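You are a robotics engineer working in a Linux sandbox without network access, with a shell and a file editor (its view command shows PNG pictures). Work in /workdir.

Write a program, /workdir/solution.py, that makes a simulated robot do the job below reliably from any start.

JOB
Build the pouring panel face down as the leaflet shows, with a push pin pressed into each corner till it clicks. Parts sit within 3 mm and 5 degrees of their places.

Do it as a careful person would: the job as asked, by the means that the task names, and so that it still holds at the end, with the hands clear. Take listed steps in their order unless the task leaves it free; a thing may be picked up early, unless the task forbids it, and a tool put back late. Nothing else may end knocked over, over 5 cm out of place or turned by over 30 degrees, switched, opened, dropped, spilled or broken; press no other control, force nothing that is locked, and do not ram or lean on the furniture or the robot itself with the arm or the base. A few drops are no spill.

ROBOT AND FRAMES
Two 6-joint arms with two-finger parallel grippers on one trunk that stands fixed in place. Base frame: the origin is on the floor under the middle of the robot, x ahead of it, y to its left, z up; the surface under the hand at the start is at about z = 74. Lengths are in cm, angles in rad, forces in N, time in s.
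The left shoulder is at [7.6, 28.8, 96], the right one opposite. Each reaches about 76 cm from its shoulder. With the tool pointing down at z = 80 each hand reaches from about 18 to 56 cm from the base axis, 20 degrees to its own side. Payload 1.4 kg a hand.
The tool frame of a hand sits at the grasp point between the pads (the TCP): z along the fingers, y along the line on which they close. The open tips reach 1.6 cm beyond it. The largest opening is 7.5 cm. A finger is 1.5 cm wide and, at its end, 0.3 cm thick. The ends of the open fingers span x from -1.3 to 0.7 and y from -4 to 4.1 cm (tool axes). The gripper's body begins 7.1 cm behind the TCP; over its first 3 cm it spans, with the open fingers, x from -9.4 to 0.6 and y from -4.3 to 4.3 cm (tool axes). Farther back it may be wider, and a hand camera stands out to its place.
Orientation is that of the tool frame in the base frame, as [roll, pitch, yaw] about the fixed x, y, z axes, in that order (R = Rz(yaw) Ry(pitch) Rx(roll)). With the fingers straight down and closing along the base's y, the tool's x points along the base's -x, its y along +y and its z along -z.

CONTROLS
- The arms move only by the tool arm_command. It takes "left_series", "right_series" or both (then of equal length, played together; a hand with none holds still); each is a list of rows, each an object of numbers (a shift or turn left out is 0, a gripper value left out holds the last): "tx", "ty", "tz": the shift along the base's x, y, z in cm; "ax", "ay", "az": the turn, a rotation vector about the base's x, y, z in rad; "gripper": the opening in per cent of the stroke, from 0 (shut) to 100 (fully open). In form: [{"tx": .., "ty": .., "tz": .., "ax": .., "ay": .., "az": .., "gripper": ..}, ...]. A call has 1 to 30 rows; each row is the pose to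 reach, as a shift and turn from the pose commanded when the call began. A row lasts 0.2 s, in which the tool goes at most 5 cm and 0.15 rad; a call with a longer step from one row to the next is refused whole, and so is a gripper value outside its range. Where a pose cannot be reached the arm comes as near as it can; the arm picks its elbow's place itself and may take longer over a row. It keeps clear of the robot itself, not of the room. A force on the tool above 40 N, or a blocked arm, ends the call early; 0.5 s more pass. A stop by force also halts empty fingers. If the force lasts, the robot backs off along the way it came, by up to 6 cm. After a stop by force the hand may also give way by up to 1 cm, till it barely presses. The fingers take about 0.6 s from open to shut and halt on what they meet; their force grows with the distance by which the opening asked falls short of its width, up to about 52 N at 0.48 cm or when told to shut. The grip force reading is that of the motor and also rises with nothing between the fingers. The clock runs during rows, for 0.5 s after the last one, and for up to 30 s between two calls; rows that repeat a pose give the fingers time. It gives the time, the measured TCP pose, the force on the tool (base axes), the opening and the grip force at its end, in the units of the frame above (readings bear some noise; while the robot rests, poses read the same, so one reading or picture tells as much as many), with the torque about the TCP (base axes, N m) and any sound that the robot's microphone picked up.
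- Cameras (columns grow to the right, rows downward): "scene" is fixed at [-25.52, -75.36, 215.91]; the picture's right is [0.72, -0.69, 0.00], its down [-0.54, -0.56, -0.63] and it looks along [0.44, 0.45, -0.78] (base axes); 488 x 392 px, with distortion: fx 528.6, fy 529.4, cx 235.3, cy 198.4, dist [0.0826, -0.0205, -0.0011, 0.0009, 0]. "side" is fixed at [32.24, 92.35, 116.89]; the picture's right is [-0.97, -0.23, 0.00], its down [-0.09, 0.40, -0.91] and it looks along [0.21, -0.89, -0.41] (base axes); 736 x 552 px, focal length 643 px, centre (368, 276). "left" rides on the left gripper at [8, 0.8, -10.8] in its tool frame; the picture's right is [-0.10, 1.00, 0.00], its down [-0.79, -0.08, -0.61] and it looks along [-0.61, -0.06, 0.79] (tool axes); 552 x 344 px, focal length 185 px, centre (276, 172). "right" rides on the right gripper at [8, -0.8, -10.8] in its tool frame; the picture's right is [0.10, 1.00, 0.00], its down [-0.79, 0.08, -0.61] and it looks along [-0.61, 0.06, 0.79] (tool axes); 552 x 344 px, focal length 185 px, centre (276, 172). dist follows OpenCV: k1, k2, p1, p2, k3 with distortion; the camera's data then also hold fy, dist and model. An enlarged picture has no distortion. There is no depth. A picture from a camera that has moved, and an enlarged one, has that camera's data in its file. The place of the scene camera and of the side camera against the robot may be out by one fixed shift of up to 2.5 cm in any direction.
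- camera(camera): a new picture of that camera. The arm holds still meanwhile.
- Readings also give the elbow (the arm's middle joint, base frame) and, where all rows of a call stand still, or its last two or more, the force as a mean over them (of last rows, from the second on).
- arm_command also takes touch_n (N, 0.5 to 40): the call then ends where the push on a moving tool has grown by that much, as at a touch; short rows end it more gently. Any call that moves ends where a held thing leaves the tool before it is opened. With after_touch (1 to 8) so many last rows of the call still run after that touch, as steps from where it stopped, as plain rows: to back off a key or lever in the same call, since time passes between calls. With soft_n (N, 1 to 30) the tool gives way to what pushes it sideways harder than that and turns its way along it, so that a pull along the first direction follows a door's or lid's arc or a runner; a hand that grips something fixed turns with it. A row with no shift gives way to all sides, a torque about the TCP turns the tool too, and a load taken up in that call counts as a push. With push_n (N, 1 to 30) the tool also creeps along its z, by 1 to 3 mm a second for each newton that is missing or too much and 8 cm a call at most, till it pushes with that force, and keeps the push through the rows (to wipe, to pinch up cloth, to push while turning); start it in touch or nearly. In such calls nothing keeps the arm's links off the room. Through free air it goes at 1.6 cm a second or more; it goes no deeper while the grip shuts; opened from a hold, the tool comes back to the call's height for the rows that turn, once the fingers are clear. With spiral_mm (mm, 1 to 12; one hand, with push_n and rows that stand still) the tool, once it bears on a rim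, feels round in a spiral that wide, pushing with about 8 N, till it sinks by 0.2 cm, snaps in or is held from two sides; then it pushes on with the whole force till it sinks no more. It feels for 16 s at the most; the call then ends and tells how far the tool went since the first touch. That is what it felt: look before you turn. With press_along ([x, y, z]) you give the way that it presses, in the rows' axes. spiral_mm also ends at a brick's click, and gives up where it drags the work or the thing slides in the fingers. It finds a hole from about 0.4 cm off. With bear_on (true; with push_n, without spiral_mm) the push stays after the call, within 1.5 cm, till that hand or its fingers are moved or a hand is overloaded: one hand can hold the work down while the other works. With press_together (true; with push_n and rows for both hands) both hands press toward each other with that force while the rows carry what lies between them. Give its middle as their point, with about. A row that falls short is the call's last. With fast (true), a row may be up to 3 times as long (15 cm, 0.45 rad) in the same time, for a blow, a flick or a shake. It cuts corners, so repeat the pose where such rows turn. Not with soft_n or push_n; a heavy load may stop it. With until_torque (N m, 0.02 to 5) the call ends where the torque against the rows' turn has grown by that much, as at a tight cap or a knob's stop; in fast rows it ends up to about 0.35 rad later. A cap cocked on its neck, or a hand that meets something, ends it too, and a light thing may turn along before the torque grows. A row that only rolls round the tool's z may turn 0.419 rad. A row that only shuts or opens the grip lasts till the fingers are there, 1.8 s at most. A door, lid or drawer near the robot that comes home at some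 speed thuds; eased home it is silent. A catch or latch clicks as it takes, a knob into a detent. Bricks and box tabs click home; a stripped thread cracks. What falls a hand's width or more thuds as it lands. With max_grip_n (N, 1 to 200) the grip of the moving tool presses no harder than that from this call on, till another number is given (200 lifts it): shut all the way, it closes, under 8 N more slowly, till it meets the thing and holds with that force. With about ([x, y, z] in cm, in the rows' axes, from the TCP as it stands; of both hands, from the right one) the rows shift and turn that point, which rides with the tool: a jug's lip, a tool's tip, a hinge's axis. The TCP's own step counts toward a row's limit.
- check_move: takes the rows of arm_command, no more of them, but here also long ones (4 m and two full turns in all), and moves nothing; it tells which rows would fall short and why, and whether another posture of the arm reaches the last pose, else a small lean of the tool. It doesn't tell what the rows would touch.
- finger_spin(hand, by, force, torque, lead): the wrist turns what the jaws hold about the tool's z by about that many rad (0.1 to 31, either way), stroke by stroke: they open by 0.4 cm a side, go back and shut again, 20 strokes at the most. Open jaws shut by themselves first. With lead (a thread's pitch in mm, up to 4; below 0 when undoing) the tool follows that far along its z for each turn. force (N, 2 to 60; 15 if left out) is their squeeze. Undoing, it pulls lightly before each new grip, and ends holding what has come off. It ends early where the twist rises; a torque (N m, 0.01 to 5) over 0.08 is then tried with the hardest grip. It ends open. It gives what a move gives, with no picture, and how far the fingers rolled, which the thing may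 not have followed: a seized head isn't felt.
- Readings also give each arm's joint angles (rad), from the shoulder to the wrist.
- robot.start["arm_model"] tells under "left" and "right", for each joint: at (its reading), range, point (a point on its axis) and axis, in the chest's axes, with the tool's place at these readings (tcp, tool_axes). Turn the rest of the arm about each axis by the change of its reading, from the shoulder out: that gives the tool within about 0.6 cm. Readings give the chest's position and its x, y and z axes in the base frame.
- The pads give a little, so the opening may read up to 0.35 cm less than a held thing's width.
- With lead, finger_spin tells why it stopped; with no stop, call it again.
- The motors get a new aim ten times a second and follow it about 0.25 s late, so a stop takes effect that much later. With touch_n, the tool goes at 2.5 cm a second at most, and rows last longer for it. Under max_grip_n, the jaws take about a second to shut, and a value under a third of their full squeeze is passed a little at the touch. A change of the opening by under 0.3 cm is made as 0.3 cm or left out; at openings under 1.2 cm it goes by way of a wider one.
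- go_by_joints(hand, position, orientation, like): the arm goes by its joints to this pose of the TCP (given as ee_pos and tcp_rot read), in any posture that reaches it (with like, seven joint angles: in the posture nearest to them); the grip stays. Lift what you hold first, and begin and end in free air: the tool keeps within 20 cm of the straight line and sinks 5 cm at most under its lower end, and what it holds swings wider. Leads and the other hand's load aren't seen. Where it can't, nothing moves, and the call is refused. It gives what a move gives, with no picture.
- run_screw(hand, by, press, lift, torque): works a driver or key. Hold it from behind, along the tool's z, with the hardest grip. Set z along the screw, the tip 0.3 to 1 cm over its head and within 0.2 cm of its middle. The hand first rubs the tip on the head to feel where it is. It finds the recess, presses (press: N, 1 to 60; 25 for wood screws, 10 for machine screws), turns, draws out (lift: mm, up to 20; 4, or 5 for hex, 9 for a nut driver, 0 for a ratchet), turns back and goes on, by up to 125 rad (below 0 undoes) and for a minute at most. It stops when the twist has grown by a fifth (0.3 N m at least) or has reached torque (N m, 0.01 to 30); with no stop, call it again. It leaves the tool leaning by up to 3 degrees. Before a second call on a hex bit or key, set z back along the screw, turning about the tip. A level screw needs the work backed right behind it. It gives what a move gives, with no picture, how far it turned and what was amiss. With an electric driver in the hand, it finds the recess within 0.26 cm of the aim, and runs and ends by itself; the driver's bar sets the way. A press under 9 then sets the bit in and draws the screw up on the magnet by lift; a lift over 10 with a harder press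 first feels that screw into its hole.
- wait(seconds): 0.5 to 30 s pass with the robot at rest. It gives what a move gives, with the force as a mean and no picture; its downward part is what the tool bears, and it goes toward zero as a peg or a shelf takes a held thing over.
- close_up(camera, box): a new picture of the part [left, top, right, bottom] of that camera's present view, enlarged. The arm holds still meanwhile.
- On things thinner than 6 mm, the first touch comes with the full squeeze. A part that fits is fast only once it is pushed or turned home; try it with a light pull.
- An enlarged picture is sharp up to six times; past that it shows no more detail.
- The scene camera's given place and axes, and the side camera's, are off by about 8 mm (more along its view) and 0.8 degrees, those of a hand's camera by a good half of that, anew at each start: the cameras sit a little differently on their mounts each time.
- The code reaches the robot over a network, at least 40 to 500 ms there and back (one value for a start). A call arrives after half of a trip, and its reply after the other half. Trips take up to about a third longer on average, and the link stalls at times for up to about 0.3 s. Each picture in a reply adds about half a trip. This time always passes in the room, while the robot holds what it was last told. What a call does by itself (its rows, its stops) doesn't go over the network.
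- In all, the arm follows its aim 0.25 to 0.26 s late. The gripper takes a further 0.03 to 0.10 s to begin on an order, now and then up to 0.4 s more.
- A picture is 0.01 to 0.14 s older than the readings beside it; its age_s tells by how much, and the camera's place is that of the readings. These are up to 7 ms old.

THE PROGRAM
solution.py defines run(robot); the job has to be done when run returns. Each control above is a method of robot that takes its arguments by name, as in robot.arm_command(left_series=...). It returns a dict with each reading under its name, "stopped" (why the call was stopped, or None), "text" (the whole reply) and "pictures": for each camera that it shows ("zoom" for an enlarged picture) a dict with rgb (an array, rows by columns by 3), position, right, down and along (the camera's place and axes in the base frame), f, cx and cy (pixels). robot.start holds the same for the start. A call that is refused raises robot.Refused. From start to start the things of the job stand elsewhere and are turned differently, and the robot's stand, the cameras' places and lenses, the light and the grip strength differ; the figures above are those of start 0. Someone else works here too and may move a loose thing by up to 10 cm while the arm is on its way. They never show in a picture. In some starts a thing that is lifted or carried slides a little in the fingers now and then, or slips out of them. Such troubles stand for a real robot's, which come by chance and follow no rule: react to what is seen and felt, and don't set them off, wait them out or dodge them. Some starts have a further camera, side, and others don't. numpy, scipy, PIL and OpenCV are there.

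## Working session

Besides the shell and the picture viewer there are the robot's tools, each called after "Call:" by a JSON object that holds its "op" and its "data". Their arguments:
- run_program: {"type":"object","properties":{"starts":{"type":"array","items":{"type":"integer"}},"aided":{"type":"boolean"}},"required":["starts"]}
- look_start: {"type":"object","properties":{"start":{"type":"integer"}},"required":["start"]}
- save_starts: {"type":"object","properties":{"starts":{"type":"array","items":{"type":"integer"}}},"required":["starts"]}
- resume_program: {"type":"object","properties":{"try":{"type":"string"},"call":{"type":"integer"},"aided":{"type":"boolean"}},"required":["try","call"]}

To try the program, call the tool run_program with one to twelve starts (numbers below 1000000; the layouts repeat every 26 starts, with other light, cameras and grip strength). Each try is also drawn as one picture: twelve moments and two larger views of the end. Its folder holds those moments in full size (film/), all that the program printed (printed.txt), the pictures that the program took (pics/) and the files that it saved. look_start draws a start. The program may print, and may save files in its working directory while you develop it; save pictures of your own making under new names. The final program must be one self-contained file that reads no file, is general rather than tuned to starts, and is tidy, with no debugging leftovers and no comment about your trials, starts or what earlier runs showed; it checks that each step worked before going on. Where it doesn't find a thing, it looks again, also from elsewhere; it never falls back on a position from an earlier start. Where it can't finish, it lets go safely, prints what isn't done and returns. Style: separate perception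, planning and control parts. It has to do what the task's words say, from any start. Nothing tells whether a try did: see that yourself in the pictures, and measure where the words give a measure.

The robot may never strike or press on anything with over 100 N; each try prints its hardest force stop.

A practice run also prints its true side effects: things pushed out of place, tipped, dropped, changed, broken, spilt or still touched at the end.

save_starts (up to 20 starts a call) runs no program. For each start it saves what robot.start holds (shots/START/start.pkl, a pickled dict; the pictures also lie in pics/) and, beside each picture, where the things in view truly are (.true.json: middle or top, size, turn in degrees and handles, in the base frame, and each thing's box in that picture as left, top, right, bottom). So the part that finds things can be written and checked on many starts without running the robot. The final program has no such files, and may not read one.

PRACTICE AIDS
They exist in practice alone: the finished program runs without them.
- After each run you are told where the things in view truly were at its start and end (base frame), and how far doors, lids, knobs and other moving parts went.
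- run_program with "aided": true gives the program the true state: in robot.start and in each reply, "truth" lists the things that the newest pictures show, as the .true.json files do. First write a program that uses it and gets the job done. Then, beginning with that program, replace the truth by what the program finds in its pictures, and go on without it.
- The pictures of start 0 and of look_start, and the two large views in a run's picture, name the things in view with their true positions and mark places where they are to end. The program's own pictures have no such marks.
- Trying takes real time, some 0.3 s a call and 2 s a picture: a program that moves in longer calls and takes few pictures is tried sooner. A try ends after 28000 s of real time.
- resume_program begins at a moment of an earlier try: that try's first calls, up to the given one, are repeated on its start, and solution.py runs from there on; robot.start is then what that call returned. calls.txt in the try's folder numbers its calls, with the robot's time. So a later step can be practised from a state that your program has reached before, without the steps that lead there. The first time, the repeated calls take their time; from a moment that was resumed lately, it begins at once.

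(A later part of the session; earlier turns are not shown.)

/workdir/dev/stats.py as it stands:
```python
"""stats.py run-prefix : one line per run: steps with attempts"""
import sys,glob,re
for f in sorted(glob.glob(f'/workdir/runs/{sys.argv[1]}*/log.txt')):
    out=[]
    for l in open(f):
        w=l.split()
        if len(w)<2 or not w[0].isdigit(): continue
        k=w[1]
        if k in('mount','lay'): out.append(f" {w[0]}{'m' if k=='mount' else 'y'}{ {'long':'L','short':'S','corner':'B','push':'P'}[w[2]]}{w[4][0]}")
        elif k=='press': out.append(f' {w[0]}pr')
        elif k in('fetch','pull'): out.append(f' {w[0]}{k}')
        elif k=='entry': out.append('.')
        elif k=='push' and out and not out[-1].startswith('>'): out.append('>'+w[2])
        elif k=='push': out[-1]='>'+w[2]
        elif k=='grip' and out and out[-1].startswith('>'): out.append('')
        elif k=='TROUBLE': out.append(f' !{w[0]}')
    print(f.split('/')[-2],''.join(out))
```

```bash
cd /workdir; cat src/g_control.py src/h_survey.py
```

```text
# ================================================================== control

class Hand:
    """Moves one arm and its fingers, and takes pictures with its camera."""

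    ROW_KEYS = ('tx', 'ty', 'tz', 'ax', 'ay', 'az')
    TIPS = np.array([(0.1, -1, FINGER_TIP), (0.1, 1, FINGER_TIP)])
    TOUCH = 3.2         # an upward force that the joints' friction does not account for
    LAG_LIMIT = 11.3    # with its aim farther off than this, the arm counts as blocked

    def __init__(self, robot, name):
        self.robot, self.name = robot, name
        self.arm = Arm(name, robot.start)
        self.q = self.aim = self.goal = self.arm.solve(read_pose(robot.start, name))
        self.play = 0.0
        self.gain = 1.0
        self.load = self.gripped = None     # the part in the fingers, and its pose there when it last moved
        self.grasp = None                   # how that part was meant to be taken
        self.heard = ''
        self.stopped = False
        self.note(robot.start)
        picture = robot.start['pictures'][name]
        self.lens = dict(picture, rgb=np.zeros_like(picture['rgb']))

    def listen(self, reply):
        self.heard += str(reply.get('heard') or '')
        return reply

    def note(self, reply):
        q = self.arm.solve(read_pose(reply, self.name), least_bend=0.0)
        self.play = float(np.clip(self.play + (q[0] - self.q[0]) / self.arm.errors[PLAY], -1, 1))
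        self.q, self.reply = q, self.listen(reply)
        self.gap = reply[self.name + '_finger_gap']
        self.pose = self.arm.tool(q, self.play)

    def send(self, aims, gap=None, **options):
        """Plays one row for each set of joint angles."""
        for begin in range(0, len(aims), 30):
            chunk = np.array(aims[begin:begin + 30])
            steps = step_between(self.arm.frames(self.aim)[-1], self.arm.frames(chunk)[-1])
            rows = [dict(zip(self.ROW_KEYS, map(float, step))) for step in steps]
            if gap is not None:
                rows[0]['gripper'] = float(np.clip(100 * gap / FULL_GAP, 0, 100))
            self.note(self.robot.arm_command(**{self.name + '_series': rows}, **options))
            self.aim = chunk[-1]
            if self.reply['stopped'] or 'out of reach' in self.reply['text']:
                self.aim, self.goal, self.stopped = self.q, self.q, True
                raise Trouble(f'the {self.name} arm was stopped: {self.reply["stopped"] or "out of reach"}')

    def follow(self, path, pace=1.0, rest=2, keep_trim=False, **options):
        """Runs along joint angles, easing in and out. The trim is what the aim needs beyond the goal."""
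        trim = (self.aim - self.goal) * keep_trim
        corners = np.vstack([self.aim, np.array(path) + trim])
        fine = np.vstack([np.linspace(a, b, 12, endpoint=False) for a, b in zip(corners, corners[1:])] + [corners[-1]])
        poses = self.arm.frames(fine)[-1]
        steps = step_between(poses[:-1], poses[1:])
        effort = np.max([norm(steps[:, :3]) / 4, norm(steps[:, 3:]) / 0.12, np.abs(np.diff(fine, axis=0)).max(1) / 0.12], 0)
        done = np.r_[0, np.cumsum(effort / pace + 1e-9)]
        count = int(done[-1]) + 1 + 2 * (done[-1] > 1.5)
        speed = np.minimum(np.minimum(np.arange(count), np.arange(count)[::-1]) + 1, 3)
        times = np.r_[np.cumsum(speed) / speed.sum(), np.ones(rest)] * done[-1]
        self.goal = np.array(path[-1])
        self.send(np.array([np.interp(times, done, joint) for joint in fine.T]).T, **options)

    def travel(self, path, **options):
        """Follows a path through free air, and makes sure that it has got there."""
        for _ in range(3):
            self.follow(path, **options)
            if np.abs(self.q - self.goal).max() < 0.035:
                return
            self.aim, path = self.q, path[-1:]
        raise Trouble(f'the {self.name} arm does not get where it should')

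    def slide(self, pose, pace=0.4, keep_trim=True, **options):
        """Takes the tool straight to a pose."""
        start = self.arm.tool(self.goal)
        step = step_between(start, pose)
        count = int(max(norm(step[:3]), norm(step[3:]) * 10)) + 1
        poses = np.array([nudged(start, step * (k + 1) / count) for k in range(count)])
        self.follow(self.arm.bounded(self.arm.motors_for(poses)), pace, keep_trim=keep_trim, **options)

    def miss(self, pose, points):
        """Where points of the tool frame are, less where they would be at pose."""
        return carry(self.pose, points) - carry(pose, points)

    def edge_to(self, pose):
        """A short move that also makes up for some of what the joints' friction has held back."""
        error = self.goal - self.q
        error[0] += self.play * self.arm.errors[PLAY]
        old, self.goal = self.goal, self.arm.bounded(self.arm.motors_for(pose))
        self.send([self.aim + self.goal - old + np.clip(0.6 * error, -0.015, 0.015)] * 2)

    def settle(self, pose, points=TIPS, within=0.08, tries=12, way=-UP, depth=0.2):
        """Edges toward a pose till the points are that near their places, across the way down and in depth."""
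        for _ in range(tries):
            miss = self.miss(pose, points)
            if norm(miss + miss[:, 2:] * way).max() < within and np.abs(miss[:, 2]).max() < depth:
                break
            self.edge_to(pose)

    def plunge(self, turn, pose, points):
        """Lowers points to their height at pose by one joint, while friction keeps the other joints still."""
        depth = self.miss(pose, points)[:, 2].mean()
        self.goal = self.goal + depth * turn
        for _ in range(int(depth / 0.3) + 4):
            self.send([self.aim + 0.3 * turn])
            if self.miss(pose, points)[:, 2].mean() < 0.05:
                break

    def creep(self, pose, points=TIPS):
        """Goes down to a pose in short steps, till something holds the points up; tells how much too high they end."""
        start = self.arm.tool(self.goal)
        way = step_between(start, pose)
        count, done = int(norm(way[:3]) / 0.33) + 1, 1
        for _ in range(count + 6):
            goal = nudged(start, way * done / count)
            self.edge_to(goal)
            behind = self.miss(goal, points)[:, 2].max() > 0.5
            done += not behind
            if done > count or (behind and self.reply[self.name + '_force'][2] > self.TOUCH):
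                break
        return self.miss(pose, points)[:, 2].max()

    def push_down(self, pose, point, most):
        """Presses a point of the tool down with a growing force, till it snaps; tells whether it did.

        Far from the shoulder the arm gives way too much for a plumb push, so there it also pushes a little outward.
        """
        q = self.arm.motors_for(pose)
        outward = unit((pose[:3, 3] - self.arm.root) * (1, 1, 0))
        self.heard = ''
        for force in np.linspace(0, most, int(most / 4) + 1)[1:]:
            lags = [self.arm.lag_for(q, force * (slant * outward - UP), point) for slant in np.linspace(0, 0.35, 15)]
            lag = next((lag for lag in lags if norm(lag @ self.arm.slope(q, point)) < self.LAG_LIMIT), None)
            if lag is None:
                break
            self.follow([q + lag], pace=0.3, rest=3)
            DEBUG('log', f'   push {force:.0f} {self.miss(pose, point).round(2)} {self.reply[self.name + "_force"]} slant {0.025 * [l is lag for l in lags].index(True):.2f}')
            if 'snap' in self.heard or self.miss(pose, point)[2] < -1.8:
                break
        self.follow([q], pace=0.4)
        return 'snap' in self.heard

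    def relax(self):
        """Stops pressing on whatever is touched."""
        self.follow([self.q], pace=0.3)

    def withdraw(self, by=HOVER):
        """Goes straight up with a load or shut fingers, and along the pads with open ones."""
        self.goal = self.q
        self.slide((raised if self.load or self.gap < 1 else backed)(self.pose, by), pace=0.5, keep_trim=False)

    def resync(self):
        """After a stop the robot's aim is not known exactly, so it is set anew, in free air."""
        pose = self.arm.frames(self.q)[-1]
        self.aim = self.goal = self.q
        self.note(self.robot.go_by_joints(
            hand=self.name, position=pose[:3, 3].tolist(), like=np.insert(self.q, 2, 0).tolist(),
            orientation=Rotation.from_matrix(pose[:3, :3]).as_euler('xyz').tolist()))
        self.stopped = False

    def grip(self, gap):
        self.send([self.aim] * 4, gap=gap)

    def hold(self, part, grasp):
        self.load, self.grasp = part, grasp
        part.ride_on(self)
        self.gripped = part.local

    def release(self, gap):
        part, self.load = self.load, None
        part.ride_on(None)
        self.grip(gap)

    def camera(self):
        mount = self.arm.mount()
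        return Camera(self.pose @ mount, [(hand_shape(round(self.gap + 0.1, 1), self.arm.side), inverse(mount))])

    def in_view(self, camera):
        return camera.bodies() + [self.load] * (self.load is not None)

    def look(self, points=None, camera=None, margin=1.0):
        """A picture; with points, enlarged to the part of the view that holds them and a margin."""
        camera = camera or self.camera()
        if points is None:
            return View(self.listen(self.robot.camera(camera=self.name))['pictures'][self.name], camera, self.gain)
        whole = View(self.lens, camera)
        pixels, depth = whole.project(np.atleast_2d(points))
        pixels = np.clip(pixels, 0, whole.size)
        low, high = pixels.min(0), pixels.max(0)
        share = np.clip(((high - low + 2 * margin * whole.focal / max(depth.min(), 8)) / whole.size).max(), 1 / 6, 1)
        corner = np.clip((low + high - share * whole.size) / 2, 0, (1 - share) * whole.size)
        box = [int(v) for v in (*corner, *(corner + share * whole.size))]
        return View(self.listen(self.robot.close_up(camera=self.name, box=box))['pictures']['zoom'], camera, self.gain)


class Robot:
    """Both hands at one scene; while one works, the other waits at the side."""

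    def __init__(self, robot, scene):
        self.scene = scene
        self.hands = [Hand(robot, name) for name in ('right', 'left')]
        self.lookouts = {hand: Lookouts(hand) for hand in self.hands}
        self.out = list(self.hands)

    def park(self, keep=None):
        for hand in [hand for hand in self.out if hand is not keep]:
            side = hand.arm.side
            self.go(hand, hand.arm.solve(tool_pose((24, -52 * side, 100), -0.9 * side)))
            self.out.remove(hand)

    def use(self, hand):
        self.park(keep=hand)
        self.out = [hand]

    def go(self, hand, q, gap=None):
        path = route(self.scene, hand, q, gap)
        if path is None:
            raise Trouble(f'the {hand.name} hand has no clear way')
        hand.travel(path, gap=gap)

    def visit(self, hand, merit):
        """Takes the hand to its best lookout."""
        self.use(hand)
        index, path = self.lookouts[hand].best(self.scene, merit)
        hand.travel(path)
        return index


class Survey:
    """Finds the panel, calibrates both arms on it, and finds the other things."""

    SIGHTINGS = 10
    LOOKS = 24

    def __init__(self, robot):
        self.robot, self.scene = robot, robot.scene

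    def overview(self, hand, middle):
        """A high view of the table around a place, which also gives the camera's colour cast."""
        lookouts = self.robot.lookouts[hand]
        x, y = grid(np.linspace(-15, 15, 7), np.linspace(-24, 24, 7))
        high = hand.arm.tool(lookouts.q)[:, 2, 3] > 94
        self.robot.visit(hand, high * lookouts.sight(np.c_[x + middle[0], y + middle[1], 0 * x + PANEL_Z]).sum(1))
        view = hand.look()
        colour = Chart(view, TABLE_Z).table_colour()
        hand.gain = view.gain = np.float32(view.gain * TABLE_GREY / colour)
        return view

    def find_panel(self, hand):
        for middle in ((45, 8), (38, -6), (45, 22), (55, 0)):
            chart = Chart(self.overview(hand, middle), PANEL_Z)
            for _, x, y, yaw in chart.peaks(PANEL, [])[:2]:
                panel = Body(PANEL, flat_pose(x, y, PANEL_Z, yaw))
                if self.sight(hand, Calibration(hand.arm, panel, anchored=False), [panel]):
                    return panel
        raise Trouble('the panel is not to be seen')

    def find_panel_again(self, hand):
        """Looks for the panel, with the parts on it, around the place where it was."""
        scene, panel = self.scene, self.scene.panel
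        before = panel.pose
        for aside in ((0, 0, 0), (-6, 8, 0), (-6, -8, 0), (8, 0, 0)):
            chart = Chart(self.overview(hand, before[:3, 3] + aside), PANEL_Z + 0.5)
            for _, x, y, yaw in chart.peaks(PANEL, hand.in_view(chart.view.camera), 0.4)[:2]:
                panel.pose = flat_pose(x, y, PANEL_Z, yaw_of(before) + wrap(2 * (yaw - yaw_of(before))) / 2)
                view = hand.look(panel.corners(), margin=3.0)
                fit = align([view], scene.things, {panel: spread(1.2, 0.08, 0.2, 0.004)}, 3.5, scene.assembly())
                DEBUG('view', view, scene.assembly(), scene.things, f'refind {fit.support()[0]:.2f}')
                if fit.support()[0] > 0.52 and fit.support()[1] > 60:
                    scene.panel_lost = False
                    return
            panel.pose = before
        raise Trouble('the panel is not to be found')

    def sight(self, hand, calibration, things):
        """Measures where the camera is against the panel, and learns from it."""
        panel, doubt = calibration.panel, calibration.doubt(hand.q) + spread(0.15, 0.005)
        slack = float(np.clip(2 * np.sqrt(np.trace(doubt[:3, :3]) + 400 * np.trace(doubt[3:, 3:])), 0.8, 5))
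        view = hand.look(panel.corners(), margin=slack)
        fit = align([view], things, {view.camera: doubt}, slack, [panel])
        share, count = fit.support()
        DEBUG('sight', view, [panel], things, share, count, slack)
        if share > 0.4 and count > 60:
            calibration.add(hand.q, hand.play, view.camera.pose, fit.doubt(view.camera))
        return share > 0.4 and count > 60

    def calibrate(self, hand, anchored):
        panel = self.scene.panel
        calibration = Calibration(hand.arm, panel, anchored)
        lookouts = self.robot.lookouts[hand]
        marks = carry(panel.pose, np.c_[np.vstack([DOWELS, (DOWELS + np.roll(DOWELS, 1, 0)) / 2]), np.ones(8)])
        fresh = (lookouts.sight(marks) > 0.15).sum(1) >= 7
        for _ in range(2 * self.SIGHTINGS):
            self.sight(hand, calibration, self.scene.things)
            if len(calibration.sightings) == self.SIGHTINGS:
                return
            news = np.linalg.slogdet(np.eye(6) + calibration.doubt(lookouts.q) @ np.linalg.inv(spread(0.1, 0.004)))[1]
            fresh &= np.abs(lookouts.q - hand.q).max(1) > 0.25
            self.robot.visit(hand, news * fresh)
        raise Trouble(f'the {hand.name} camera does not make out the panel')

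    def find_leaflet(self):
        x, y = grid((22, 30), np.linspace(-28, 28, 9))
        foot = self.scene.panel.pose[:3, 3] + np.c_[x, y, 0 * x]
        merits = {hand: self.robot.lookouts[hand].sight(foot).sum(1) for hand in self.robot.hands}
        for hand in np.repeat(self.robot.hands[::-1], 3):
            self.robot.visit(hand, merits[hand])
            leaflet = find_leaflet(hand.look(), self.scene)
            if leaflet:
                return leaflet
            merits[hand] *= np.abs(self.robot.lookouts[hand].q - hand.q).max(1) > 0.5
        return None

    def search(self, counts, near=None):
        """Looks around, first near a place if one is given, till the scene holds so many things of each shape."""
        scene, robot = self.scene, self.robot
        x, y = grid(np.arange(20, 84, 4.0), np.arange(-56, 57, 4.0) + scene.panel.pose[1, 3])
        cells = np.c_[x, y, np.full(len(x), TABLE_Z + 1)]

        def around(place, reach):
            return np.exp(-0.5 * (norm(cells[:, :2] - place[:2]) / reach) ** 2)

        need = around(scene.panel.middle + (3, 0, 0), 45) * (scene.level(cells) < TABLE_Z + 4) * (x > scene.panel.middle[0] - 23)
        need *= 1 if near is None else 0.02 + around(near, 8)
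        sights = {hand: robot.lookouts[hand].sight(cells) for hand in robot.hands}
        for turn in range(self.LOOKS):
            if all(len(scene.parts(shape)) >= count for shape, count in counts.items() if shape in PARTS or turn < 10):
                return True
            merits = {hand: sights[hand] @ need * (1 if hand in robot.out else 0.6) for hand in robot.hands}
            hand = max(merits, key=lambda hand: merits[hand].max())
            index = robot.visit(hand, merits[hand])
            total = need.sum()
            need *= 1 - 0.9 * sights[hand][index]
            sights[hand][np.abs(robot.lookouts[hand].q - hand.q).max(1) < 0.25] = 0
            for suspect in scan(hand, scene, [*PARTS, RACK], near is not None):
                need += 0.03 * total * around(suspect.middle, 2.5)
            DEBUG('log', f'look {turn} {hand.name} {hand.pose[:3, 3].round()} ' + ' '.join(str(len(scene.parts(s))) for s in [*PARTS, RACK]))
        return False

    def begin(self):
        """Till things are found, the hands keep above them all, and before the place where the leaflet may be."""
        scene, (first, second) = self.scene, self.robot.hands
        ceiling = Body(block_of('unknown things', 10, 100, -80, 90, 70, TABLE_Z + 5.5))
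        scene.guards.append(ceiling)
        panel = scene.panel = self.find_panel(first)
        wall = Body(block_of('unknown leaflet', 16, 60, -30, 30, -2, 30), make_pose(at=panel.pose[:3, 3]))
        scene.guards.append(wall)
        mat = scene.mat = Body(MAT_SHAPE, raised(panel.pose, TABLE_Z - PANEL_Z))
        scene.things += [panel, mat]
        mat.ride_on(panel)
        self.calibrate(first, anchored=False)
        self.overview(second, panel.middle)
        self.calibrate(second, anchored=True)
        mat.ride_on(None)
        leaflet = self.find_leaflet()
        if leaflet:
            scene.things.append(leaflet)
            scene.guards.remove(wall)
        self.search(PARTS | {RACK: 1})
        scene.guards.remove(ceiling)
        scene.extent = np.vstack([thing.corners()[:, :2] for thing in scene.things])
```

```bash
cd /workdir; cat src/b_shapes.py
```

```text
TABLE, MAT, WOOD, DOWEL, CHERRY, BLUE, STEEL, HAND, HOLE, CARD = range(10)


class Shape:
    """Convex solids, with the edges of them that a camera can see."""

    def __init__(self, name):
        self.name = name
        self.solids = []     # (face normals, face offsets, material, middle, radius)
        self.corners = []    # the solids' vertices
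        self.lines = []      # (from, to)
        self.rings = []      # (middle, radius, is a hole); their axis is z
        self.cones = []      # (x, y, lower (radius, z), upper (radius, z))

    def solid(self, points, material):
        points = np.array(points, float)
        faces = np.unique(ConvexHull(points).equations.round(7), axis=0)
        middle = (points.min(0) + points.max(0)) / 2
        self.solids.append((faces[:, :3], -faces[:, 3], material, middle, norm(points - middle).max()))
        self.corners.append(points)

    def prism(self, outline, low, high, material):
        self.solid([(x, y, z) for x, y in outline for z in (low, high)], material)
        for a, b in zip(outline, outline[1:] + outline[:1]):
            for line in (((*a, low), (*b, low)), ((*a, high), (*b, high)), ((*a, low), (*a, high))):
                self.lines.append(np.array(line, float))

    def box(self, x0, x1, y0, y1, low, high, material):
        self.prism([(x0, y0), (x1, y0), (x1, y1), (x0, y1)], low, high, material)

    def turned(self, x, y, profile, material):
        """A convex body of revolution; profile lists (radius, z)."""
        around = np.arange(20) * np.pi / 10
        self.solid([(x + r * np.cos(a), y + r * np.sin(a), z) for r, z in profile for a in around], material)
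        self.cones += [(x, y, *pair) for pair in zip(profile, profile[1:])]

    def ring(self, x, y, z, radius, hole=False):
        self.rings.append((np.array([x, y, z], float), radius, hole))

    def edge_points(self, eye, spacing):
        """Points on the edges as seen from eye, their tangents, and which lie on a hole's rim."""
        lines = list(self.lines)
        for x, y, (r0, z0), (r1, z1) in self.cones:
            away = eye - (x, y, z0)
            cosine = (r0 + (r1 - r0) / (z1 - z0) * away[2]) / max(norm(away[:2]), 1e-6)
            if abs(cosine) < 0.9:
                for a in np.arctan2(away[1], away[0]) + np.arccos(cosine) * np.array([1, -1]):
                    lines.append(np.array([(x + r * np.cos(a), y + r * np.sin(a), z) for r, z in ((r0, z0), (r1, z1))]))
        points, tangents, holes = [], [], []
        for a, b in lines:
            n = int(np.clip(round(norm(b - a) / spacing), 1, 150))
            points.append(a + np.outer((np.arange(n) + 0.5) / n, b - a))
            tangents.append(np.tile(unit(b - a), (n, 1)))
            holes.append(np.zeros(n, bool))
        for middle, radius, hole in self.rings:
            n = int(np.clip(2 * np.pi * radius / spacing, 10, 48))
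            a = np.arange(n) * 2 * np.pi / n
            points.append(middle + radius * np.c_[np.cos(a), np.sin(a), 0 * a])
            tangents.append(np.c_[-np.sin(a), np.cos(a), 0 * a])
            holes.append(np.full(n, hole))
        return np.vstack(points), np.vstack(tangents), np.concatenate(holes)

    def cast(self, eye, rays, shrink=0.0):
        """Where rays from eye first meet the shape (in ray lengths), the material and the normal there."""
        first = np.full(len(rays), np.inf)
        material = np.zeros(len(rays), int)
        normal = np.zeros((len(rays), 3))
        heading = unit(rays)
        for normals, offsets, stuff, middle, radius in self.solids:
            to_middle = middle - eye
            near = np.flatnonzero(to_middle @ to_middle - (heading @ to_middle) ** 2 < (radius + abs(shrink)) ** 2)
            if not len(near):
                continue
            slope = rays[near] @ normals.T + 1e-12
            reach = (offsets - shrink - normals @ eye) / slope
            entries = np.where(slope < 0, reach, -np.inf)
            entry = entries.max(1)
            hit = (entry < np.where(slope > 0, reach, np.inf).min(1)) & (entry > 0) & (entry < first[near])
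            first[near[hit]] = entry[hit]
            material[near[hit]] = stuff
            normal[near[hit]] = normals[entries[hit].argmax(1)]
        return first, material, normal

    def distance(self, points):
        """How far points lie outside the shape; near its corners a little less than that."""
        return np.min([(points @ normals.T - offsets).max(1) for normals, offsets, *_ in self.solids], axis=0)

    def bounds(self):
        corners = np.vstack(self.corners)
        return corners.min(0), corners.max(0)

    def skin(self):
        """Points all over the surface, closer together on small solids."""
        found = []
        for corners, (*_, radius) in zip(self.corners, self.solids):
            spacing = 0.45 if radius < 3 else 0.9
            points = [corners]
            for triangle in corners[ConvexHull(corners).simplices]:
                count = int(norm(triangle - np.roll(triangle, 1, 0)).max() / spacing * 2) + 2
                u, v = grid(*[np.linspace(0, 1, count)] * 2)
                points.append(np.c_[u, v, 1 - u - v][u + v < 1.001] @ triangle)
            points = np.vstack(points)
            points = points[np.unique(np.round(points / spacing), axis=0, return_index=True)[1]]
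            found += [points, corners[:12]]
        return np.vstack(found)


TABLE_Z = 74.0
MAT_THICK = 0.3
PANEL_HALF = np.array([10.15, 12.7])
PANEL_THICK = 0.6
PANEL_Z = TABLE_Z + MAT_THICK + PANEL_THICK
BAR_HALF_WIDTH = 1.2
BAR_HEIGHT = 2.0
DOWELS = (PANEL_HALF - BAR_HALF_WIDTH) * [(1, 1), (-1, 1), (-1, -1), (1, -1)]
DOWEL_RADIUS = 0.49
DOWEL_HEIGHT = 2.5
HOLE_RADIUS = 0.54
BLOCK_HALF = 2.8
BLOCK_PLATE = 0.5
BLOCK_HEIGHT = 1.9
BLOCK_HOLE = np.array([-1.6, -1.6, BLOCK_HEIGHT])
NEEDLE = 1.2
PIN_HEIGHT = 3.09
PIN_RADIUS = 1.29
PIN_HEAD = np.array([0, 0, 2.82])
PIN_WIDTH = 2.0
PIN_SLOPE = 5.4 * DEG
FINGER_TIP = 1.52
FULL_GAP = 7.5


def panel_shape():
    """Origin: the middle of the upper face; y runs along the long sides."""
    shape = Shape('panel')
    shape.box(-PANEL_HALF[0], PANEL_HALF[0], -PANEL_HALF[1], PANEL_HALF[1], -PANEL_THICK, 0, WOOD)
    for x, y in DOWELS:
        shape.turned(x, y, [(DOWEL_RADIUS, 0), (DOWEL_RADIUS, DOWEL_HEIGHT - 0.2), (0.36, DOWEL_HEIGHT)], DOWEL)
        shape.ring(x, y, 0, DOWEL_RADIUS)
        shape.ring(x, y, DOWEL_HEIGHT, 0.26, hole=True)
    return shape


def mat_shape():
    shape = Shape('mat')
    shape.box(-13, 13, -15.5, 15.5, 0, MAT_THICK, MAT)
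    return shape


def bar_shape(name, half, lap_below):
    """Origin: the middle of the underside; x runs along the bar."""
    shape = Shape(name)
    w, shoulder = BAR_HALF_WIDTH, half - 2 * BAR_HALF_WIDTH
    low, high = (0, BAR_HEIGHT / 2) if lap_below else (BAR_HEIGHT / 2, BAR_HEIGHT)
    shape.box(-half, half, -w, w, low, high, WOOD)
    shape.box(-shoulder, shoulder, -w, w, BAR_HEIGHT - high, BAR_HEIGHT - low, WOOD)
    for x in (w - half, half - w):
        shape.ring(x, 0, high, HOLE_RADIUS, hole=True)
        shape.ring(x, 0, low, HOLE_RADIUS, hole=True)
    return shape


def block_shape():
    """Origin: under the middle of the plate, level with the foot's sole; the hole lies toward -x, -y."""
    shape = Shape('corner block')
    h, cut, inner = BLOCK_HALF, 1.2, -0.35
    shape.prism([(-h, -h), (h, -h), (h, cut), (cut, h), (-h, h)], BLOCK_HEIGHT - BLOCK_PLATE, BLOCK_HEIGHT, CHERRY)
    shape.prism([(inner, inner), (h, inner), (h, cut), (cut, h), (inner, h)], 0, BLOCK_HEIGHT - BLOCK_PLATE, CHERRY)
    shape.ring(*BLOCK_HOLE, HOLE_RADIUS, hole=True)
    shape.ring(*BLOCK_HOLE[:2], BLOCK_HEIGHT - BLOCK_PLATE, HOLE_RADIUS, hole=True)
    return shape


def pin_shape():
    """Origin: the root of the needle; z runs from there to the head."""
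    shape = Shape('push pin')
    shape.turned(0, 0, [(PIN_RADIUS, 0), (PIN_RADIUS, 0.16), (1.21, 0.34), (0.75, 0.75)], BLUE)
    shape.turned(0, 0, [(0.75, 0.75), (0.65, 2.4)], BLUE)
    shape.turned(0, 0, [(0.65, 2.4), (1.01, 2.65), (1.01, 2.99), (0.89, PIN_HEIGHT)], BLUE)
    shape.turned(0, 0, [(0.09, -NEEDLE), (0.09, 0)], STEEL)
    for radius, z in ((PIN_RADIUS, 0), (PIN_RADIUS, 0.16), (1.01, 2.65), (1.01, 2.99), (0.89, PIN_HEIGHT)):
        shape.ring(0, 0, z, radius)
    return shape


def rack_shape():
    shape = Shape('rack')
    shape.box(-11, 11, -1.8, 1.8, 0, 1.6, WOOD)
    return shape


def leaflet_shape():
    """Origin: the middle of the front foot; the board leans back along x."""
    shape = Shape('leaflet')
    shape.solid([(x, y, z) for x, z in ((0, 0), (15.2, 26.4), (18.5, 0)) for y in (-21, 21)], CARD)
    board = np.array([(0, -21, 0), (0, 21, 0), (15.2, 21, 26.4), (15.2, -21, 26.4)])
    shape.lines += zip(board, np.roll(board, 1, 0))
    return shape


def block_of(name, *limits):
    shape = Shape(name)
    shape.box(*limits, HAND)
    return shape


def stand_shape():
    """The robot's own stand and the feet of its arms, with the room that it keeps around them; in the base frame."""
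    shape = Shape('stand')
    profile = (-20, 70), (17.5, 70), (17.5, 85), (15, 90), (-20, 90)
    shape.solid([(x, y, z) for x, z in profile for y in (-45, 45)], HAND)
    for y in (-29, 29):
        shape.turned(7, y, [(7, 90), (7, 101)], HAND)
    return shape


@functools.lru_cache(maxsize=None)
def hand_shape(gap, side):
    """The gripper and its camera in the tool frame; side is -1 for the left hand and 1 for the right."""
    shape = Shape('hand')
    tip = [(0.73, FINGER_TIP, 0.25), (-0.45, FINGER_TIP, 0.25), (0.73, -1.3, 0.65), (-3.1, -1.3, 0.65)]
    root = tip[2:] + [(0.73, -5.4, 2.4), (-9.2, -5.5, 2.4), (0.73, -7, 2.4), (-9.2, -7, 2.4)]
    for outward, outline in itertools.product((-1, 1), (tip, root)):
        shape.solid([(x, outward * (gap / 2 + y), z) for x, z, thick in outline for y in (0, thick)], HAND)
    shape.solid(list(itertools.product((-9.4, 0.7), (-4.3, 4.3), (-9.2, -6.4))), HAND)
    shape.solid(list(itertools.product((-7.3, -1.5), (-2.9, 2.9), (-14.3, -9.2))), HAND)
    shape.solid(list(itertools.product((7.7, 10.3), np.array([-1.4, 1.4]) - 0.8 * side, (-13.6, -10.9))), HAND)
    return shape


PANEL = panel_shape()
MAT_SHAPE = mat_shape()
LONG_BAR = bar_shape('long bar', PANEL_HALF[1], True)
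SHORT_BAR = bar_shape('short bar', PANEL_HALF[0], False)
BLOCK = block_shape()
PIN = pin_shape()
RACK = rack_shape()
LEAFLET = leaflet_shape()
STAND = stand_shape()
BARS = (LONG_BAR, SHORT_BAR)
PARTS = {LONG_BAR: 2, SHORT_BAR: 2, BLOCK: 4, PIN: 4}


def lying_pin(x, y, level, yaw):
    """A pin on its side with its middle over x, y and its head toward yaw."""
    middle = flat_pose(x, y, level + PIN_RADIUS - 1.5 * PIN_SLOPE, yaw)
    return middle @ make_pose(rot_y(np.pi / 2 + PIN_SLOPE)) @ make_pose(at=(0, 0, -1.5))


class Body:
    """A shape at a pose."""

    def __init__(self, shape, pose=np.eye(4)):
        self.shape = shape
        self.base = None    # the body or hand that this one rides on
        self.pose = pose

    @property
    def pose(self):
        return self.local if self.base is None else self.base.pose @ self.local

    @pose.setter
    def pose(self, pose):
        self.local = pose if self.base is None else inverse(self.base.pose) @ pose

    def ride_on(self, base):
        pose = self.pose
        self.base = base
        self.pose = pose

    @property
    def middle(self):
        return carry(self.pose, np.mean(self.shape.bounds, 0))

    def cast(self, eye, rays, shrink=0.0):
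        pose = self.pose
        rot = pose[:3, :3]
        first, material, normal = self.shape.cast((eye - pose[:3, 3]) @ rot, rays @ rot, shrink)
        return first, material, normal @ rot.T

    def clearance(self, points, within):
        """How near the points come to the body, or within if none comes that near."""
        pose = self.pose
        local = (points - pose[:3, 3]) @ pose[:3, :3]
        low, high = self.shape.bounds
        local = local[((local > low - within) & (local < high + within)).all(1)]
        return min(within, self.shape.distance(local).min()) if len(local) else within

    def corners(self):
        return carry(self.pose, np.vstack(self.shape.corners))


def cast_all(bodies, eye, rays, shrink=0.0):
    first = np.full(len(rays), np.inf)
    material = np.full(len(rays), TABLE)
    normal = np.tile(UP, (len(rays), 1))
    for body in bodies:
        reach, stuff, face = body.cast(eye, rays, shrink)
        nearer = reach < first
        first[nearer], material[nearer], normal[nearer] = reach[nearer], stuff[nearer], face[nearer]
    return first, material, normal


class Scene:
    """What is known to stand where."""

    def __init__(self):
        self.things = []
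        self.guards = [Body(STAND)]     # spaces to keep out of
        self.panel = self.mat = None
        self.panel_lost = False
        self.extent = None              # points that are surely on the table
        self.last_seen = {}             # by shape: where a part went missing

    def forget(self, part):
        self.things.remove(part)
        self.last_seen[part.shape] = part.middle

    def without(self, *bodies):
        return [thing for thing in self.things if thing not in bodies]

    def parts(self, shape):
        return [thing for thing in self.things if thing.shape is shape]

    def loose(self, shape):
        return [part for part in self.parts(shape) if part.base is not self.panel]

    def lying(self):
        return [thing for thing in self.things if thing.shape in PARTS and thing.base is None]

    def assembly(self):
        return [self.panel] + [thing for thing in self.things if thing.base is self.panel]

    def clearance(self, points, *ignored):
        """How near the points come to anything, up to 2 cm; the leaflet is given a wider berth."""
        gaps = [points[:, 2].min() - TABLE_Z]
        for body in self.guards + self.without(*ignored):
            berth = 1.0 if body.shape is LEAFLET else 0.0
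            gaps.append(body.clearance(points, 2 + berth) - berth)
        return min(gaps)

    def room(self, points, *ignored):
        """How near the points come to a thing other than the table and the mat, up to 2 cm."""
        return min(thing.clearance(points, 2.0) for thing in self.without(self.mat, *ignored))

    def level(self, places, *ignored):
        """The height of whatever is uppermost at each place."""
        eye = np.r_[np.mean(places, 0)[:2], 1e4]
        rays = np.c_[places[:, :2], np.full(len(places), TABLE_Z)] - eye
        return 1e4 + np.minimum(cast_all(self.without(*ignored), eye, rays)[0], 1) * rays[:, 2]
```

```bash
cd /workdir; cat src/d_find.py; python3 dev/stats.py 040
```

```text
CELL = 0.3
TABLE_GREY = 90     # the brightness to which pictures of the table are brought
LIKELY = 0.62


def level_pose(shape, x, y, level, yaw):
    """A thing lying at rest."""
    return lying_pin(x, y, level, yaw) if shape is PIN else flat_pose(x, y, level, yaw)


def tipped_block(rot):
    """A block that rests on an inner edge of its foot and an edge of its plate."""
    corner = np.array([-0.35, -0.35, 0])
    return make_pose(rot, 0.1 * corner) @ make_pose(at=-corner)


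ODD_RESTS = {BLOCK: [tipped_block(rot_y(-29.7 * DEG)), tipped_block(rot_x(29.7 * DEG))]}


def whiteness(rgb):
    return soft(rgb.min(-1), 1.3 * TABLE_GREY, 1.6 * TABLE_GREY) * soft(np.ptp(rgb, axis=-1) / (rgb.max(-1) + 1), 0.3, 0.2)


def colour_of(shape, rgb, gain):
    """How well each colour suits a shape."""
    suits = colour_kinds(rgb, gain)[..., BLUE if shape is PIN else WOOD]
    return np.maximum(suits, whiteness(rgb)) if shape is LEAFLET else suits


def look_alikes(shape, things):
    """The things against which a shape does not stand out."""
    return [thing for thing in things if thing.shape is LEAFLET
            or (thing.shape is not MAT_SHAPE and (thing.shape is PIN) == (shape is PIN))]


@functools.lru_cache(maxsize=None)
def stencils(shape):
    """For a range of turns: the shape's footprint less a band around it; of the leaflet, only the front foot."""
    turns = {PIN: range(0, 180, 45), BLOCK: range(0, 90, 10), LEAFLET: range(-36, 37, 3)}.get(shape, range(-90, 90, 4))
    corners = carry(level_pose(shape, 0, 0, 0, 0), np.vstack([c for c in shape.corners if np.ptp(c[:, 0]) > 0.3]))
    back = 2.4 if shape is LEAFLET else np.inf
    corners[:, 0] = np.minimum(corners[:, 0], back)
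    found = []
    for yaw in np.array(turns) * DEG:
        outline = (corners @ rot_z(yaw).T)[:, 1::-1] / CELL
        half = np.ceil(np.abs(outline).max(0) + 2.2 / CELL).astype(int)
        inside = np.zeros(2 * half[::-1] + 1, np.uint8)
        cv2.fillConvexPoly(inside, cv2.convexHull(np.int32((outline + half) * 8)), 1, shift=3)
        away = cv2.distanceTransform(1 - inside, cv2.DIST_L2, 3) * CELL
        x, y = (np.indices(inside.shape) - half[::-1, None, None]) * CELL
        core = cv2.erode(inside, np.ones((3, 3)))
        band = (away > 0.6) & (away < 1.9) & (x * np.cos(yaw) + y * np.sin(yaw) < back)
        found.append((yaw, np.float32(core / core.sum() - band / band.sum())))
    return found


class Chart:
    """A picture redrawn as a map, as if all that it shows lay at one level."""

    def __init__(self, view, level):
        self.view = view
        xs, ys = np.arange(12, 92, CELL), np.arange(-65, 80, CELL)
        self.places = np.stack(np.meshgrid(xs, ys, [level], indexing='ij'), -1)[:, :, 0]
        self.pixels, depth = view.project(self.places)
        steep = angle_between(view.camera.pose[:3, 3] - self.places, UP) < 66 * DEG
        self.shown = view.inside(self.pixels, 2) & (depth > 2) & steep
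        self.rgb = view.colours(self.pixels)

    def seen(self, hiding):
        mask = cv2.dilate(self.view.cover(self.view.camera.bodies() + hiding), np.ones((3, 3)))
        return self.shown & (cv2.remap(mask, np.float32(self.pixels), None, cv2.INTER_NEAREST) == 0)

    def table_colour(self):
        """The table is the commonest of the dull colours below the camera."""
        rgb = self.rgb[self.seen([]) & (self.places[..., 0] > 25)]
        vivid = np.ptp(rgb, axis=1) / (rgb.sum(1) + 20)
        return np.median(rgb[vivid < np.quantile(vivid, 0.4)], axis=0)

    def peaks(self, shape, hiding, least=0.52):
        """The places where the map looks like the shape, best first: (score, x, y, yaw)."""
        suits = np.float32(np.where(self.seen(hiding), colour_of(shape, self.rgb, self.view.gain), 0.35))
        rows, columns = np.nonzero(suits > 0.6)
        if not len(rows):
            return []
        window = tuple(slice(max(k.min() - 20, 0), k.max() + 20) for k in (rows, columns))
        scores = np.array([cv2.filter2D(suits[window], -1, stencil) for _, stencil in stencils(shape)])
        best = scores.max(0)
        found = []
        for row, column in np.argwhere((best > least) & (best == cv2.dilate(best, np.ones((15, 15))))):
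            yaw = stencils(shape)[scores[:, row, column].argmax()][0]
            found.append((best[row, column], *self.places[window][row, column, :2], yaw))
        return sorted(found, reverse=True)


def overlay(view, bodies, things, slack):
    """Shifts each body on its level to where its outline best covers its colour; tells how well each does."""
    small = view.shrunk(3)
    hidden = small.cover(view.camera.bodies() + look_alikes(bodies[0].shape, things))
    suits = np.where(hidden, np.float32(0.5), colour_of(bodies[0].shape, small.image * small.gain, small.gain))
    scores = []
    for body in bodies:
        pixel, depth = small.project(body.middle)
        scale = small.focal / max(depth, 8)
        inside = small.cover([body])
        band = cv2.dilate(inside, np.ones((2 * int(0.3 * scale) + 3,) * 2)) - inside
        pad = int(slack * scale) + 1
        stencil = np.float32(inside / max(inside.sum(), 1) - band / max(band.sum(), 1))
        score = cv2.matchTemplate(np.pad(suits, pad, constant_values=0.5), stencil, cv2.TM_CCORR)
        _, best, _, shift = cv2.minMaxLoc(score)
        body.pose = shifted(body.pose, small.on_level(pixel + shift - pad, body.middle[2]) - body.middle)
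        scores.append(best)
    return np.array(scores)


def likeness(fit, body):
    """How well a fitted body explains the pictures, scaled to the contrast of its edges; holes count for a third."""
    share, count = fit.support(body)
    holes = fit.holes & (fit.owner == fit.fitted.index(body))
    share = share if holes.sum() < 6 else (2 * share + fit.agree[holes].mean()) / 3
    return share * soft(count, 10, 30) * {PIN: 1.2, BLOCK: 1.2, RACK: 0.82}.get(body.shape, 1)


def guesses_at(shape, x, y, level, yaw, rest):
    """Groups of near guesses at a thing whose footprint is known, one group for each way that it may face."""
    if shape is PIN:
        turns = np.arange(0, 360, 15).reshape(4, 6)
    else:
        turns = np.add.outer((0, 90, 180, 270), (-6, 0, 6)) if shape is BLOCK else [(-2, 0, 2)]
    return [[Body(shape, level_pose(shape, x, y, level, yaw + turn * DEG) @ rest) for turn in group] for group in turns]


def best_match(view, things, groups, slack):
    """Of groups of guesses at a thing that lies at rest, the likest one, fitted, and its likeness."""
    best, scores = [], []
    for group in groups:
        body = group[0]
        if len(group) > 1:
            overlay(view, group, things, slack)
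            body = group[overlay(view, group, things, 0.6).argmax()]
        doubt = spread(0.25, 0.15, 0.12, 0.1) if body.shape is PIN else spread(0.5, 0.05, 0.12, 0.006)
        best.append(body)
        scores.append(likeness(align([view], things + [body], {body: doubt}, 0.5 if body.shape in (PIN, BLOCK) else 1.8), body))
    DEBUG('match', view, [best[np.argmax(scores)]], things, [(b.shape.name, s) for b, s in zip(best, scores)])
    body = best[np.argmax(scores)]
    if body.shape is PIN:
        body.pose = rolled(body.pose, np.cross(UP, body.pose[:3, 2]))
    return body, max(scores)


def unhidden(view, body, things):
    """The share of a body that is in the picture with nothing before it."""
    points, eye = carry(body.pose, body.shape.skin[::4]), view.camera.pose[:3, 3]
    pixels, depth = view.project(points)
    others = view.camera.bodies() + [thing for thing in things if thing is not body]
    return np.mean(view.inside(pixels) & (depth > 2) & (cast_all(others, eye, points - eye)[0] > 0.93))


def scan(hand, scene, shapes, disturbed):
    """Adds the things of these shapes that the hand now sees to the scene; gives places that want another look."""
    level = TABLE_Z + 1.2
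    chart = Chart(hand.look(), level)
    eye = chart.view.camera.pose[:3, 3]
    leads = sorted(((*peak, shape) for shape in shapes for peak in chart.peaks(shape, look_alikes(shape, scene.things))),
                   key=lambda lead: -lead[0])
    unsure = []
    while leads:
        promise, x, y, yaw, shape = leads[0]
        first = Body(shape, level_pose(shape, x, y, TABLE_Z, yaw))
        rivals = [lead for lead in leads if (lead[4] is PIN) == (shape is PIN)
                  and first.clearance(np.array([[*lead[1:3], level]]), 1.0) < 1.0]
        leads = [lead for lead in leads if lead not in rivals]
        if unhidden(chart.view, first, scene.things) < 0.8:
            unsure += [first] if promise > 0.62 else []
            continue
        groups, odd = [], []
        for _, x, y, yaw, shape in {lead[4]: lead for lead in reversed(rivals)}.values():
            spots = eye + np.outer(np.linspace(0.8, 1.01, 40), [x, y, level] - eye)
            floor = scene.level(spots, hand.load)
            k = np.argmax(spots[:, 2] < floor + 1.25)
            groups += guesses_at(shape, *spots[k, :2], floor[k], yaw, np.eye(4))
            odd += [group for rest in ODD_RESTS.get(shape, ()) for group in guesses_at(shape, *spots[k, :2], floor[k], yaw, rest)]
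        view = hand.look(np.vstack([group[0].corners() for group in groups]), margin=1.5)
        slack = 1.5 if first.shape in (PIN, BLOCK) else 4.0
        body, score = best_match(view, scene.things, groups, slack)
        if score < 0.8 and odd and disturbed:
            body, score = max((body, score), best_match(view, scene.things, odd, slack), key=lambda pair: pair[1])
        apart = all(thing.clearance(body.middle[None], 1.0) > 0.3 for thing in scene.things)
        if score > LIKELY and apart and unhidden(view, body, scene.things) > 0.93:
            scene.things.append(body)
        elif promise > 0.7 or score > 0.5:
            unsure.append(first)
    return unsure


def find_leaflet(view, scene):
    """Finds the leaflet's front foot, then slides the leaflet along it till its sides fit."""
    for _, x, y, yaw in Chart(view, TABLE_Z).peaks(LEAFLET, [scene.panel], 0.6)[:4]:
        guesses = [Body(LEAFLET, flat_pose(x, y, TABLE_Z, yaw) @ flat_pose(0, along, 0)) for along in range(-14, 15, 2)]
        fits = [align([view], scene.things + [body], {body: lying(1.0, 0.03)}, 1.5).support() for body in guesses]
        (share, _), leaflet = max(zip(fits, guesses), key=lambda pair: pair[0][0] * pair[0][1])
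        board = view.cover([leaflet]) > view.cover(view.camera.bodies())
        DEBUG('match', view, [leaflet], scene.things, [('le', share), ('w', whiteness(view.image * view.gain)[board].mean())])
        if share > 0.6 and whiteness(view.image * view.gain)[board].mean() > 0.22:
            return leaflet
    return None
040_start0  103fetch 158mLr. 211mLl. 270mSr. 317mSl. 367mBl. 408mBr. 453mBl.. 532mBr. 579yPr 605mPr. 636pr>8>17 689yPr 715mPr. 745pr>8>17 809yPr 839mPr. 864pr>8>17 922yPr 950mPr. 982pr>8>17
040_start1  105mLl. 148mLl.. 231mSr. 273mSr. 333mBr. !362 382mBl. 431mBr. 478mBl. 527mPr. 546pr>8>17 603mPr. 626pr>8>26>22 686yPr 717mPr. 740pr>8>17 792yPr 821mPr. 856pr>8>22
040_start12  95fetch 151yLl 180mLl. 236mLr. 298mSl. 340mSr. 397mBl. 440mBr. 491mBl. 539yBr 571mBl. 607pull 646mPr. 679pr>8>17 714pull 753mPl. 773pr>8>22 844yPr 872mPr. 896pr>8>17 !934 !934 !934 !934 !934 !934
040_start13  107fetch 157fetch 220fetch 263fetch 301yLl 327mLl. 389mLl. 433mSr. !482 506mSl... 599mBl. 645mBl. 692mBr. 750yBl 776mBl. 824mPr.. 879pr>8>26>22 949mPr. 979pr>8>17 1040yPl 1067mPl. 1090pr>8>22 1141yPr 1170mPr. 1191pr>8>22
040_start14  98fetch !98 98fetch !98 98fetch !98 98fetch !98 98fetch !98 98fetch !98
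040_start17  103mLl. 145pull 195mLl. 239fetch 296fetch 353fetch 381ySr !384 494mSr !495 !606 !717 !837 !953
040_start19  95fetch 151fetch 179fetch 209fetch 238fetch 284mLl. 315pull 363fetch 403fetch 434fetch 483yLl 516mLl. 562fetch 610ySl 637mSl. 684mSr. 745mBl.. !800 826mBl.. 908mBl... 993mBl. 1051mPl... !1105 1106mPl. !1134 1135mPl !1141 1142mPl !1147 1148mPl !1151
040_start20  114mLl. 152pull 197mLl. 240fetch 278ySr 305mSl. !335 357mSr. 412mBl. 454mBl.. 547mBr. 597yBr 625mBl..... 777mPr. 798pr>8>17 !855 874yPr 900mPr.. 955pr>8>22>17 1015yPr 1043mPr. 1068pr>8>22 !1102 !1109 !1109 !1109
040_start22  119fetch 158yLl 190mLl. 222pull 269mLl. 330mSr. 375mSl. 418mBr. 463mBl. 507mBl. 552yBr 582mBl..... !705 706mBl.. 777mPr. 813pr>8>26>26>17 886mPr. 911pr>8>17 965yPr 991mPr. 1012pr>8>17 1061mPr. 1078pr>8>22
040_start4  !86 112mLl.. 185mLl. 229mSr.. 314fetch 344mSl. 394mBl. 442mBr. 483mBr..... !612 613mBr... 712mBl. 760mPl. 785pr>8>22 849mPr. 875pr>8>26>26>17 966yPr 994mPr.. 1032pr>8>17 1084yPr 1112mPl. 1136pr>8>17
```

```bash
cd /workdir; cat dev/lg.sh; echo; dev/lg.sh 040_start12 90 150 170; echo ...; dev/lg.sh 040_start12 600 760 150 | grep -v -e push -e '  load' -e entry -e plunged -e down; ls runs/040_start12/st | tr '\n' ' '
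```

```text
#!/bin/bash
# lg.sh run from to : compact log
awk -v a=$2 -v b=$3 '$1>=a && $1<=b' /workdir/runs/$1/log.txt | sed -E 's/-?0\.( |\]|,)/0\1/g; s/-?0\.0(,|\])/0\1/g; s/ +/ /g; s/\[ /[/g; s/ \]/]/g; s/0\.([0-9])/.\1/g; s/,//g' | cut -c1-${4:-200}

 93 grip 2.31 of 2.4 miss [-.04 -.05 -.07] z [.71 .04 -.71] y [-.05 1. .01]
 95 load .64/.64/.69 all .64 gap 2.31 slip [-.06 .11 .02 0 0 -.01] 
 95 fetch push pin [77.8 -18. 75.2] by [-8. -8.9 0] bar x [.73 -.65 -.21] z [-.5 -.71 .49]
 97 load .80/.83 all .80 gap 2.31 slip [-.02 .03 .05 0 0 0] 
 107 touch miss [[.1 .1 0] [0 0 0]]
 145 drawn miss [[0 .1 -.1] [0 .1 -.1]]
...
 602 load .88/.88 all .82 gap 5.48 slip [.01 0 -.02 0 0 0] panel [.03 -.01 -.12]
 602 seen [[-.08 .02 .26]]
 607 inspect .90 all .82 off [[-.03 -.02 0]] tilt [0 0]
 607 pull left from [47.61 16.03] to [45.6 16.13]
 609 panel .84 at [47.47 16.22 75.04] -.5
 619 grip 2.34 of 2.4 miss [0 -.04 -.02] z [.09 -.01 -1.] y [.01 1. 0]
 629 panel .85 at [47.27 16.33 75.08] .3
 632 confirm .99 moved [-.12 .15 -.02 -.02 0 .01]
 634 confirm .95 moved [.05 -.01 .01 0 0 0]
 644 grip 1.85 of 2.0 miss [.1 -.11 .05] z [.03 .55 -.83] y [1. -.05 0]
 646 load .84/.84/.86 all .84 gap 1.85 slip [.01 -.04 -.01 0 -.01 0] 
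 649 load .67/.68 all .81 gap 1.85 slip [-.02 -.01 .06 0 .01 0] panel [-.09 -.46 -.13]
 652 load .60/.61 all .82 gap 1.85 slip [-.01 0 .04 0 0 0] panel [-.1 .11 .08]
 674 load .53/.46 all .79 gap 1.85 slip [-.05 0 .11 0 -.02 0] panel [.05 -.03 -.11]
 674 seen [[.09 .07 1.0]]
 679 inspect .74 all .81 off [[.03 .05 1.0]] tilt [-.02 .01]
 679 press
 679 left q [.44 1.09 .86 .81 1.5 .02] lean 20
 684 inspect .84 all .87 off [[0 .04 1.02]] tilt [-.03 .01]
 698 grip 1.82 [.13 -.03 .86]
 705 grip 1.78 [.19 -.19 .61]
 709 ! snap | None
 714 inspect .70 all .80 off [[.01 .01 -.01]] tilt [.01 0]
 714 pull left from [47.43 16.08] to [45.6 16.13]
 716 panel .85 at [47.19 16.2 74.94] .0
 726 grip 2.34 of 2.4 miss [0 -.01 -.06] z [.09 0 -1.] y [0 1. 0]
 735 panel .84 at [47. 16.28 75.03] .5
 737 confirm .91 moved [.13 -.06 .1 0 0 0]
 739 confirm .84 moved [.04 -.01 -.04 0 0 0]
 751 grip 1.88 of 2.0 miss [.11 .06 -.21] z [.55 -.32 -.77] y [.79 .5 .36]
 753 load .59/.59/.59 all .59 gap 1.88 slip [-.07 -.02 .13 .01 -.02 .03] 
 758 load .55/.45 all .68 gap 1.88 slip [0 -.02 .01 0 .01 0] panel [-.13 -.05 .04]
 760 load .54/.47 all .69 gap 1.88 slip [.01 -.01 -.03 0 0 0] panel [.06 -.12 -.14]
147.pkl 162.pkl 180.pkl 217.pkl 236.pkl 278.pkl 298.pkl 323.pkl 340.pkl 380.pkl 397.pkl 423.pkl 440.pkl 474.pkl 491.pkl 520.pkl 539.pkl 549.pkl 571.pkl 607.pkl 629.pkl 646.pkl 679.pkl 714.pkl 735.pkl 753.pkl 773.pkl 79.pkl 820.pkl 844.pkl 854.pkl 872.pkl 896.pkl 934.pkl 95.pkl 
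```

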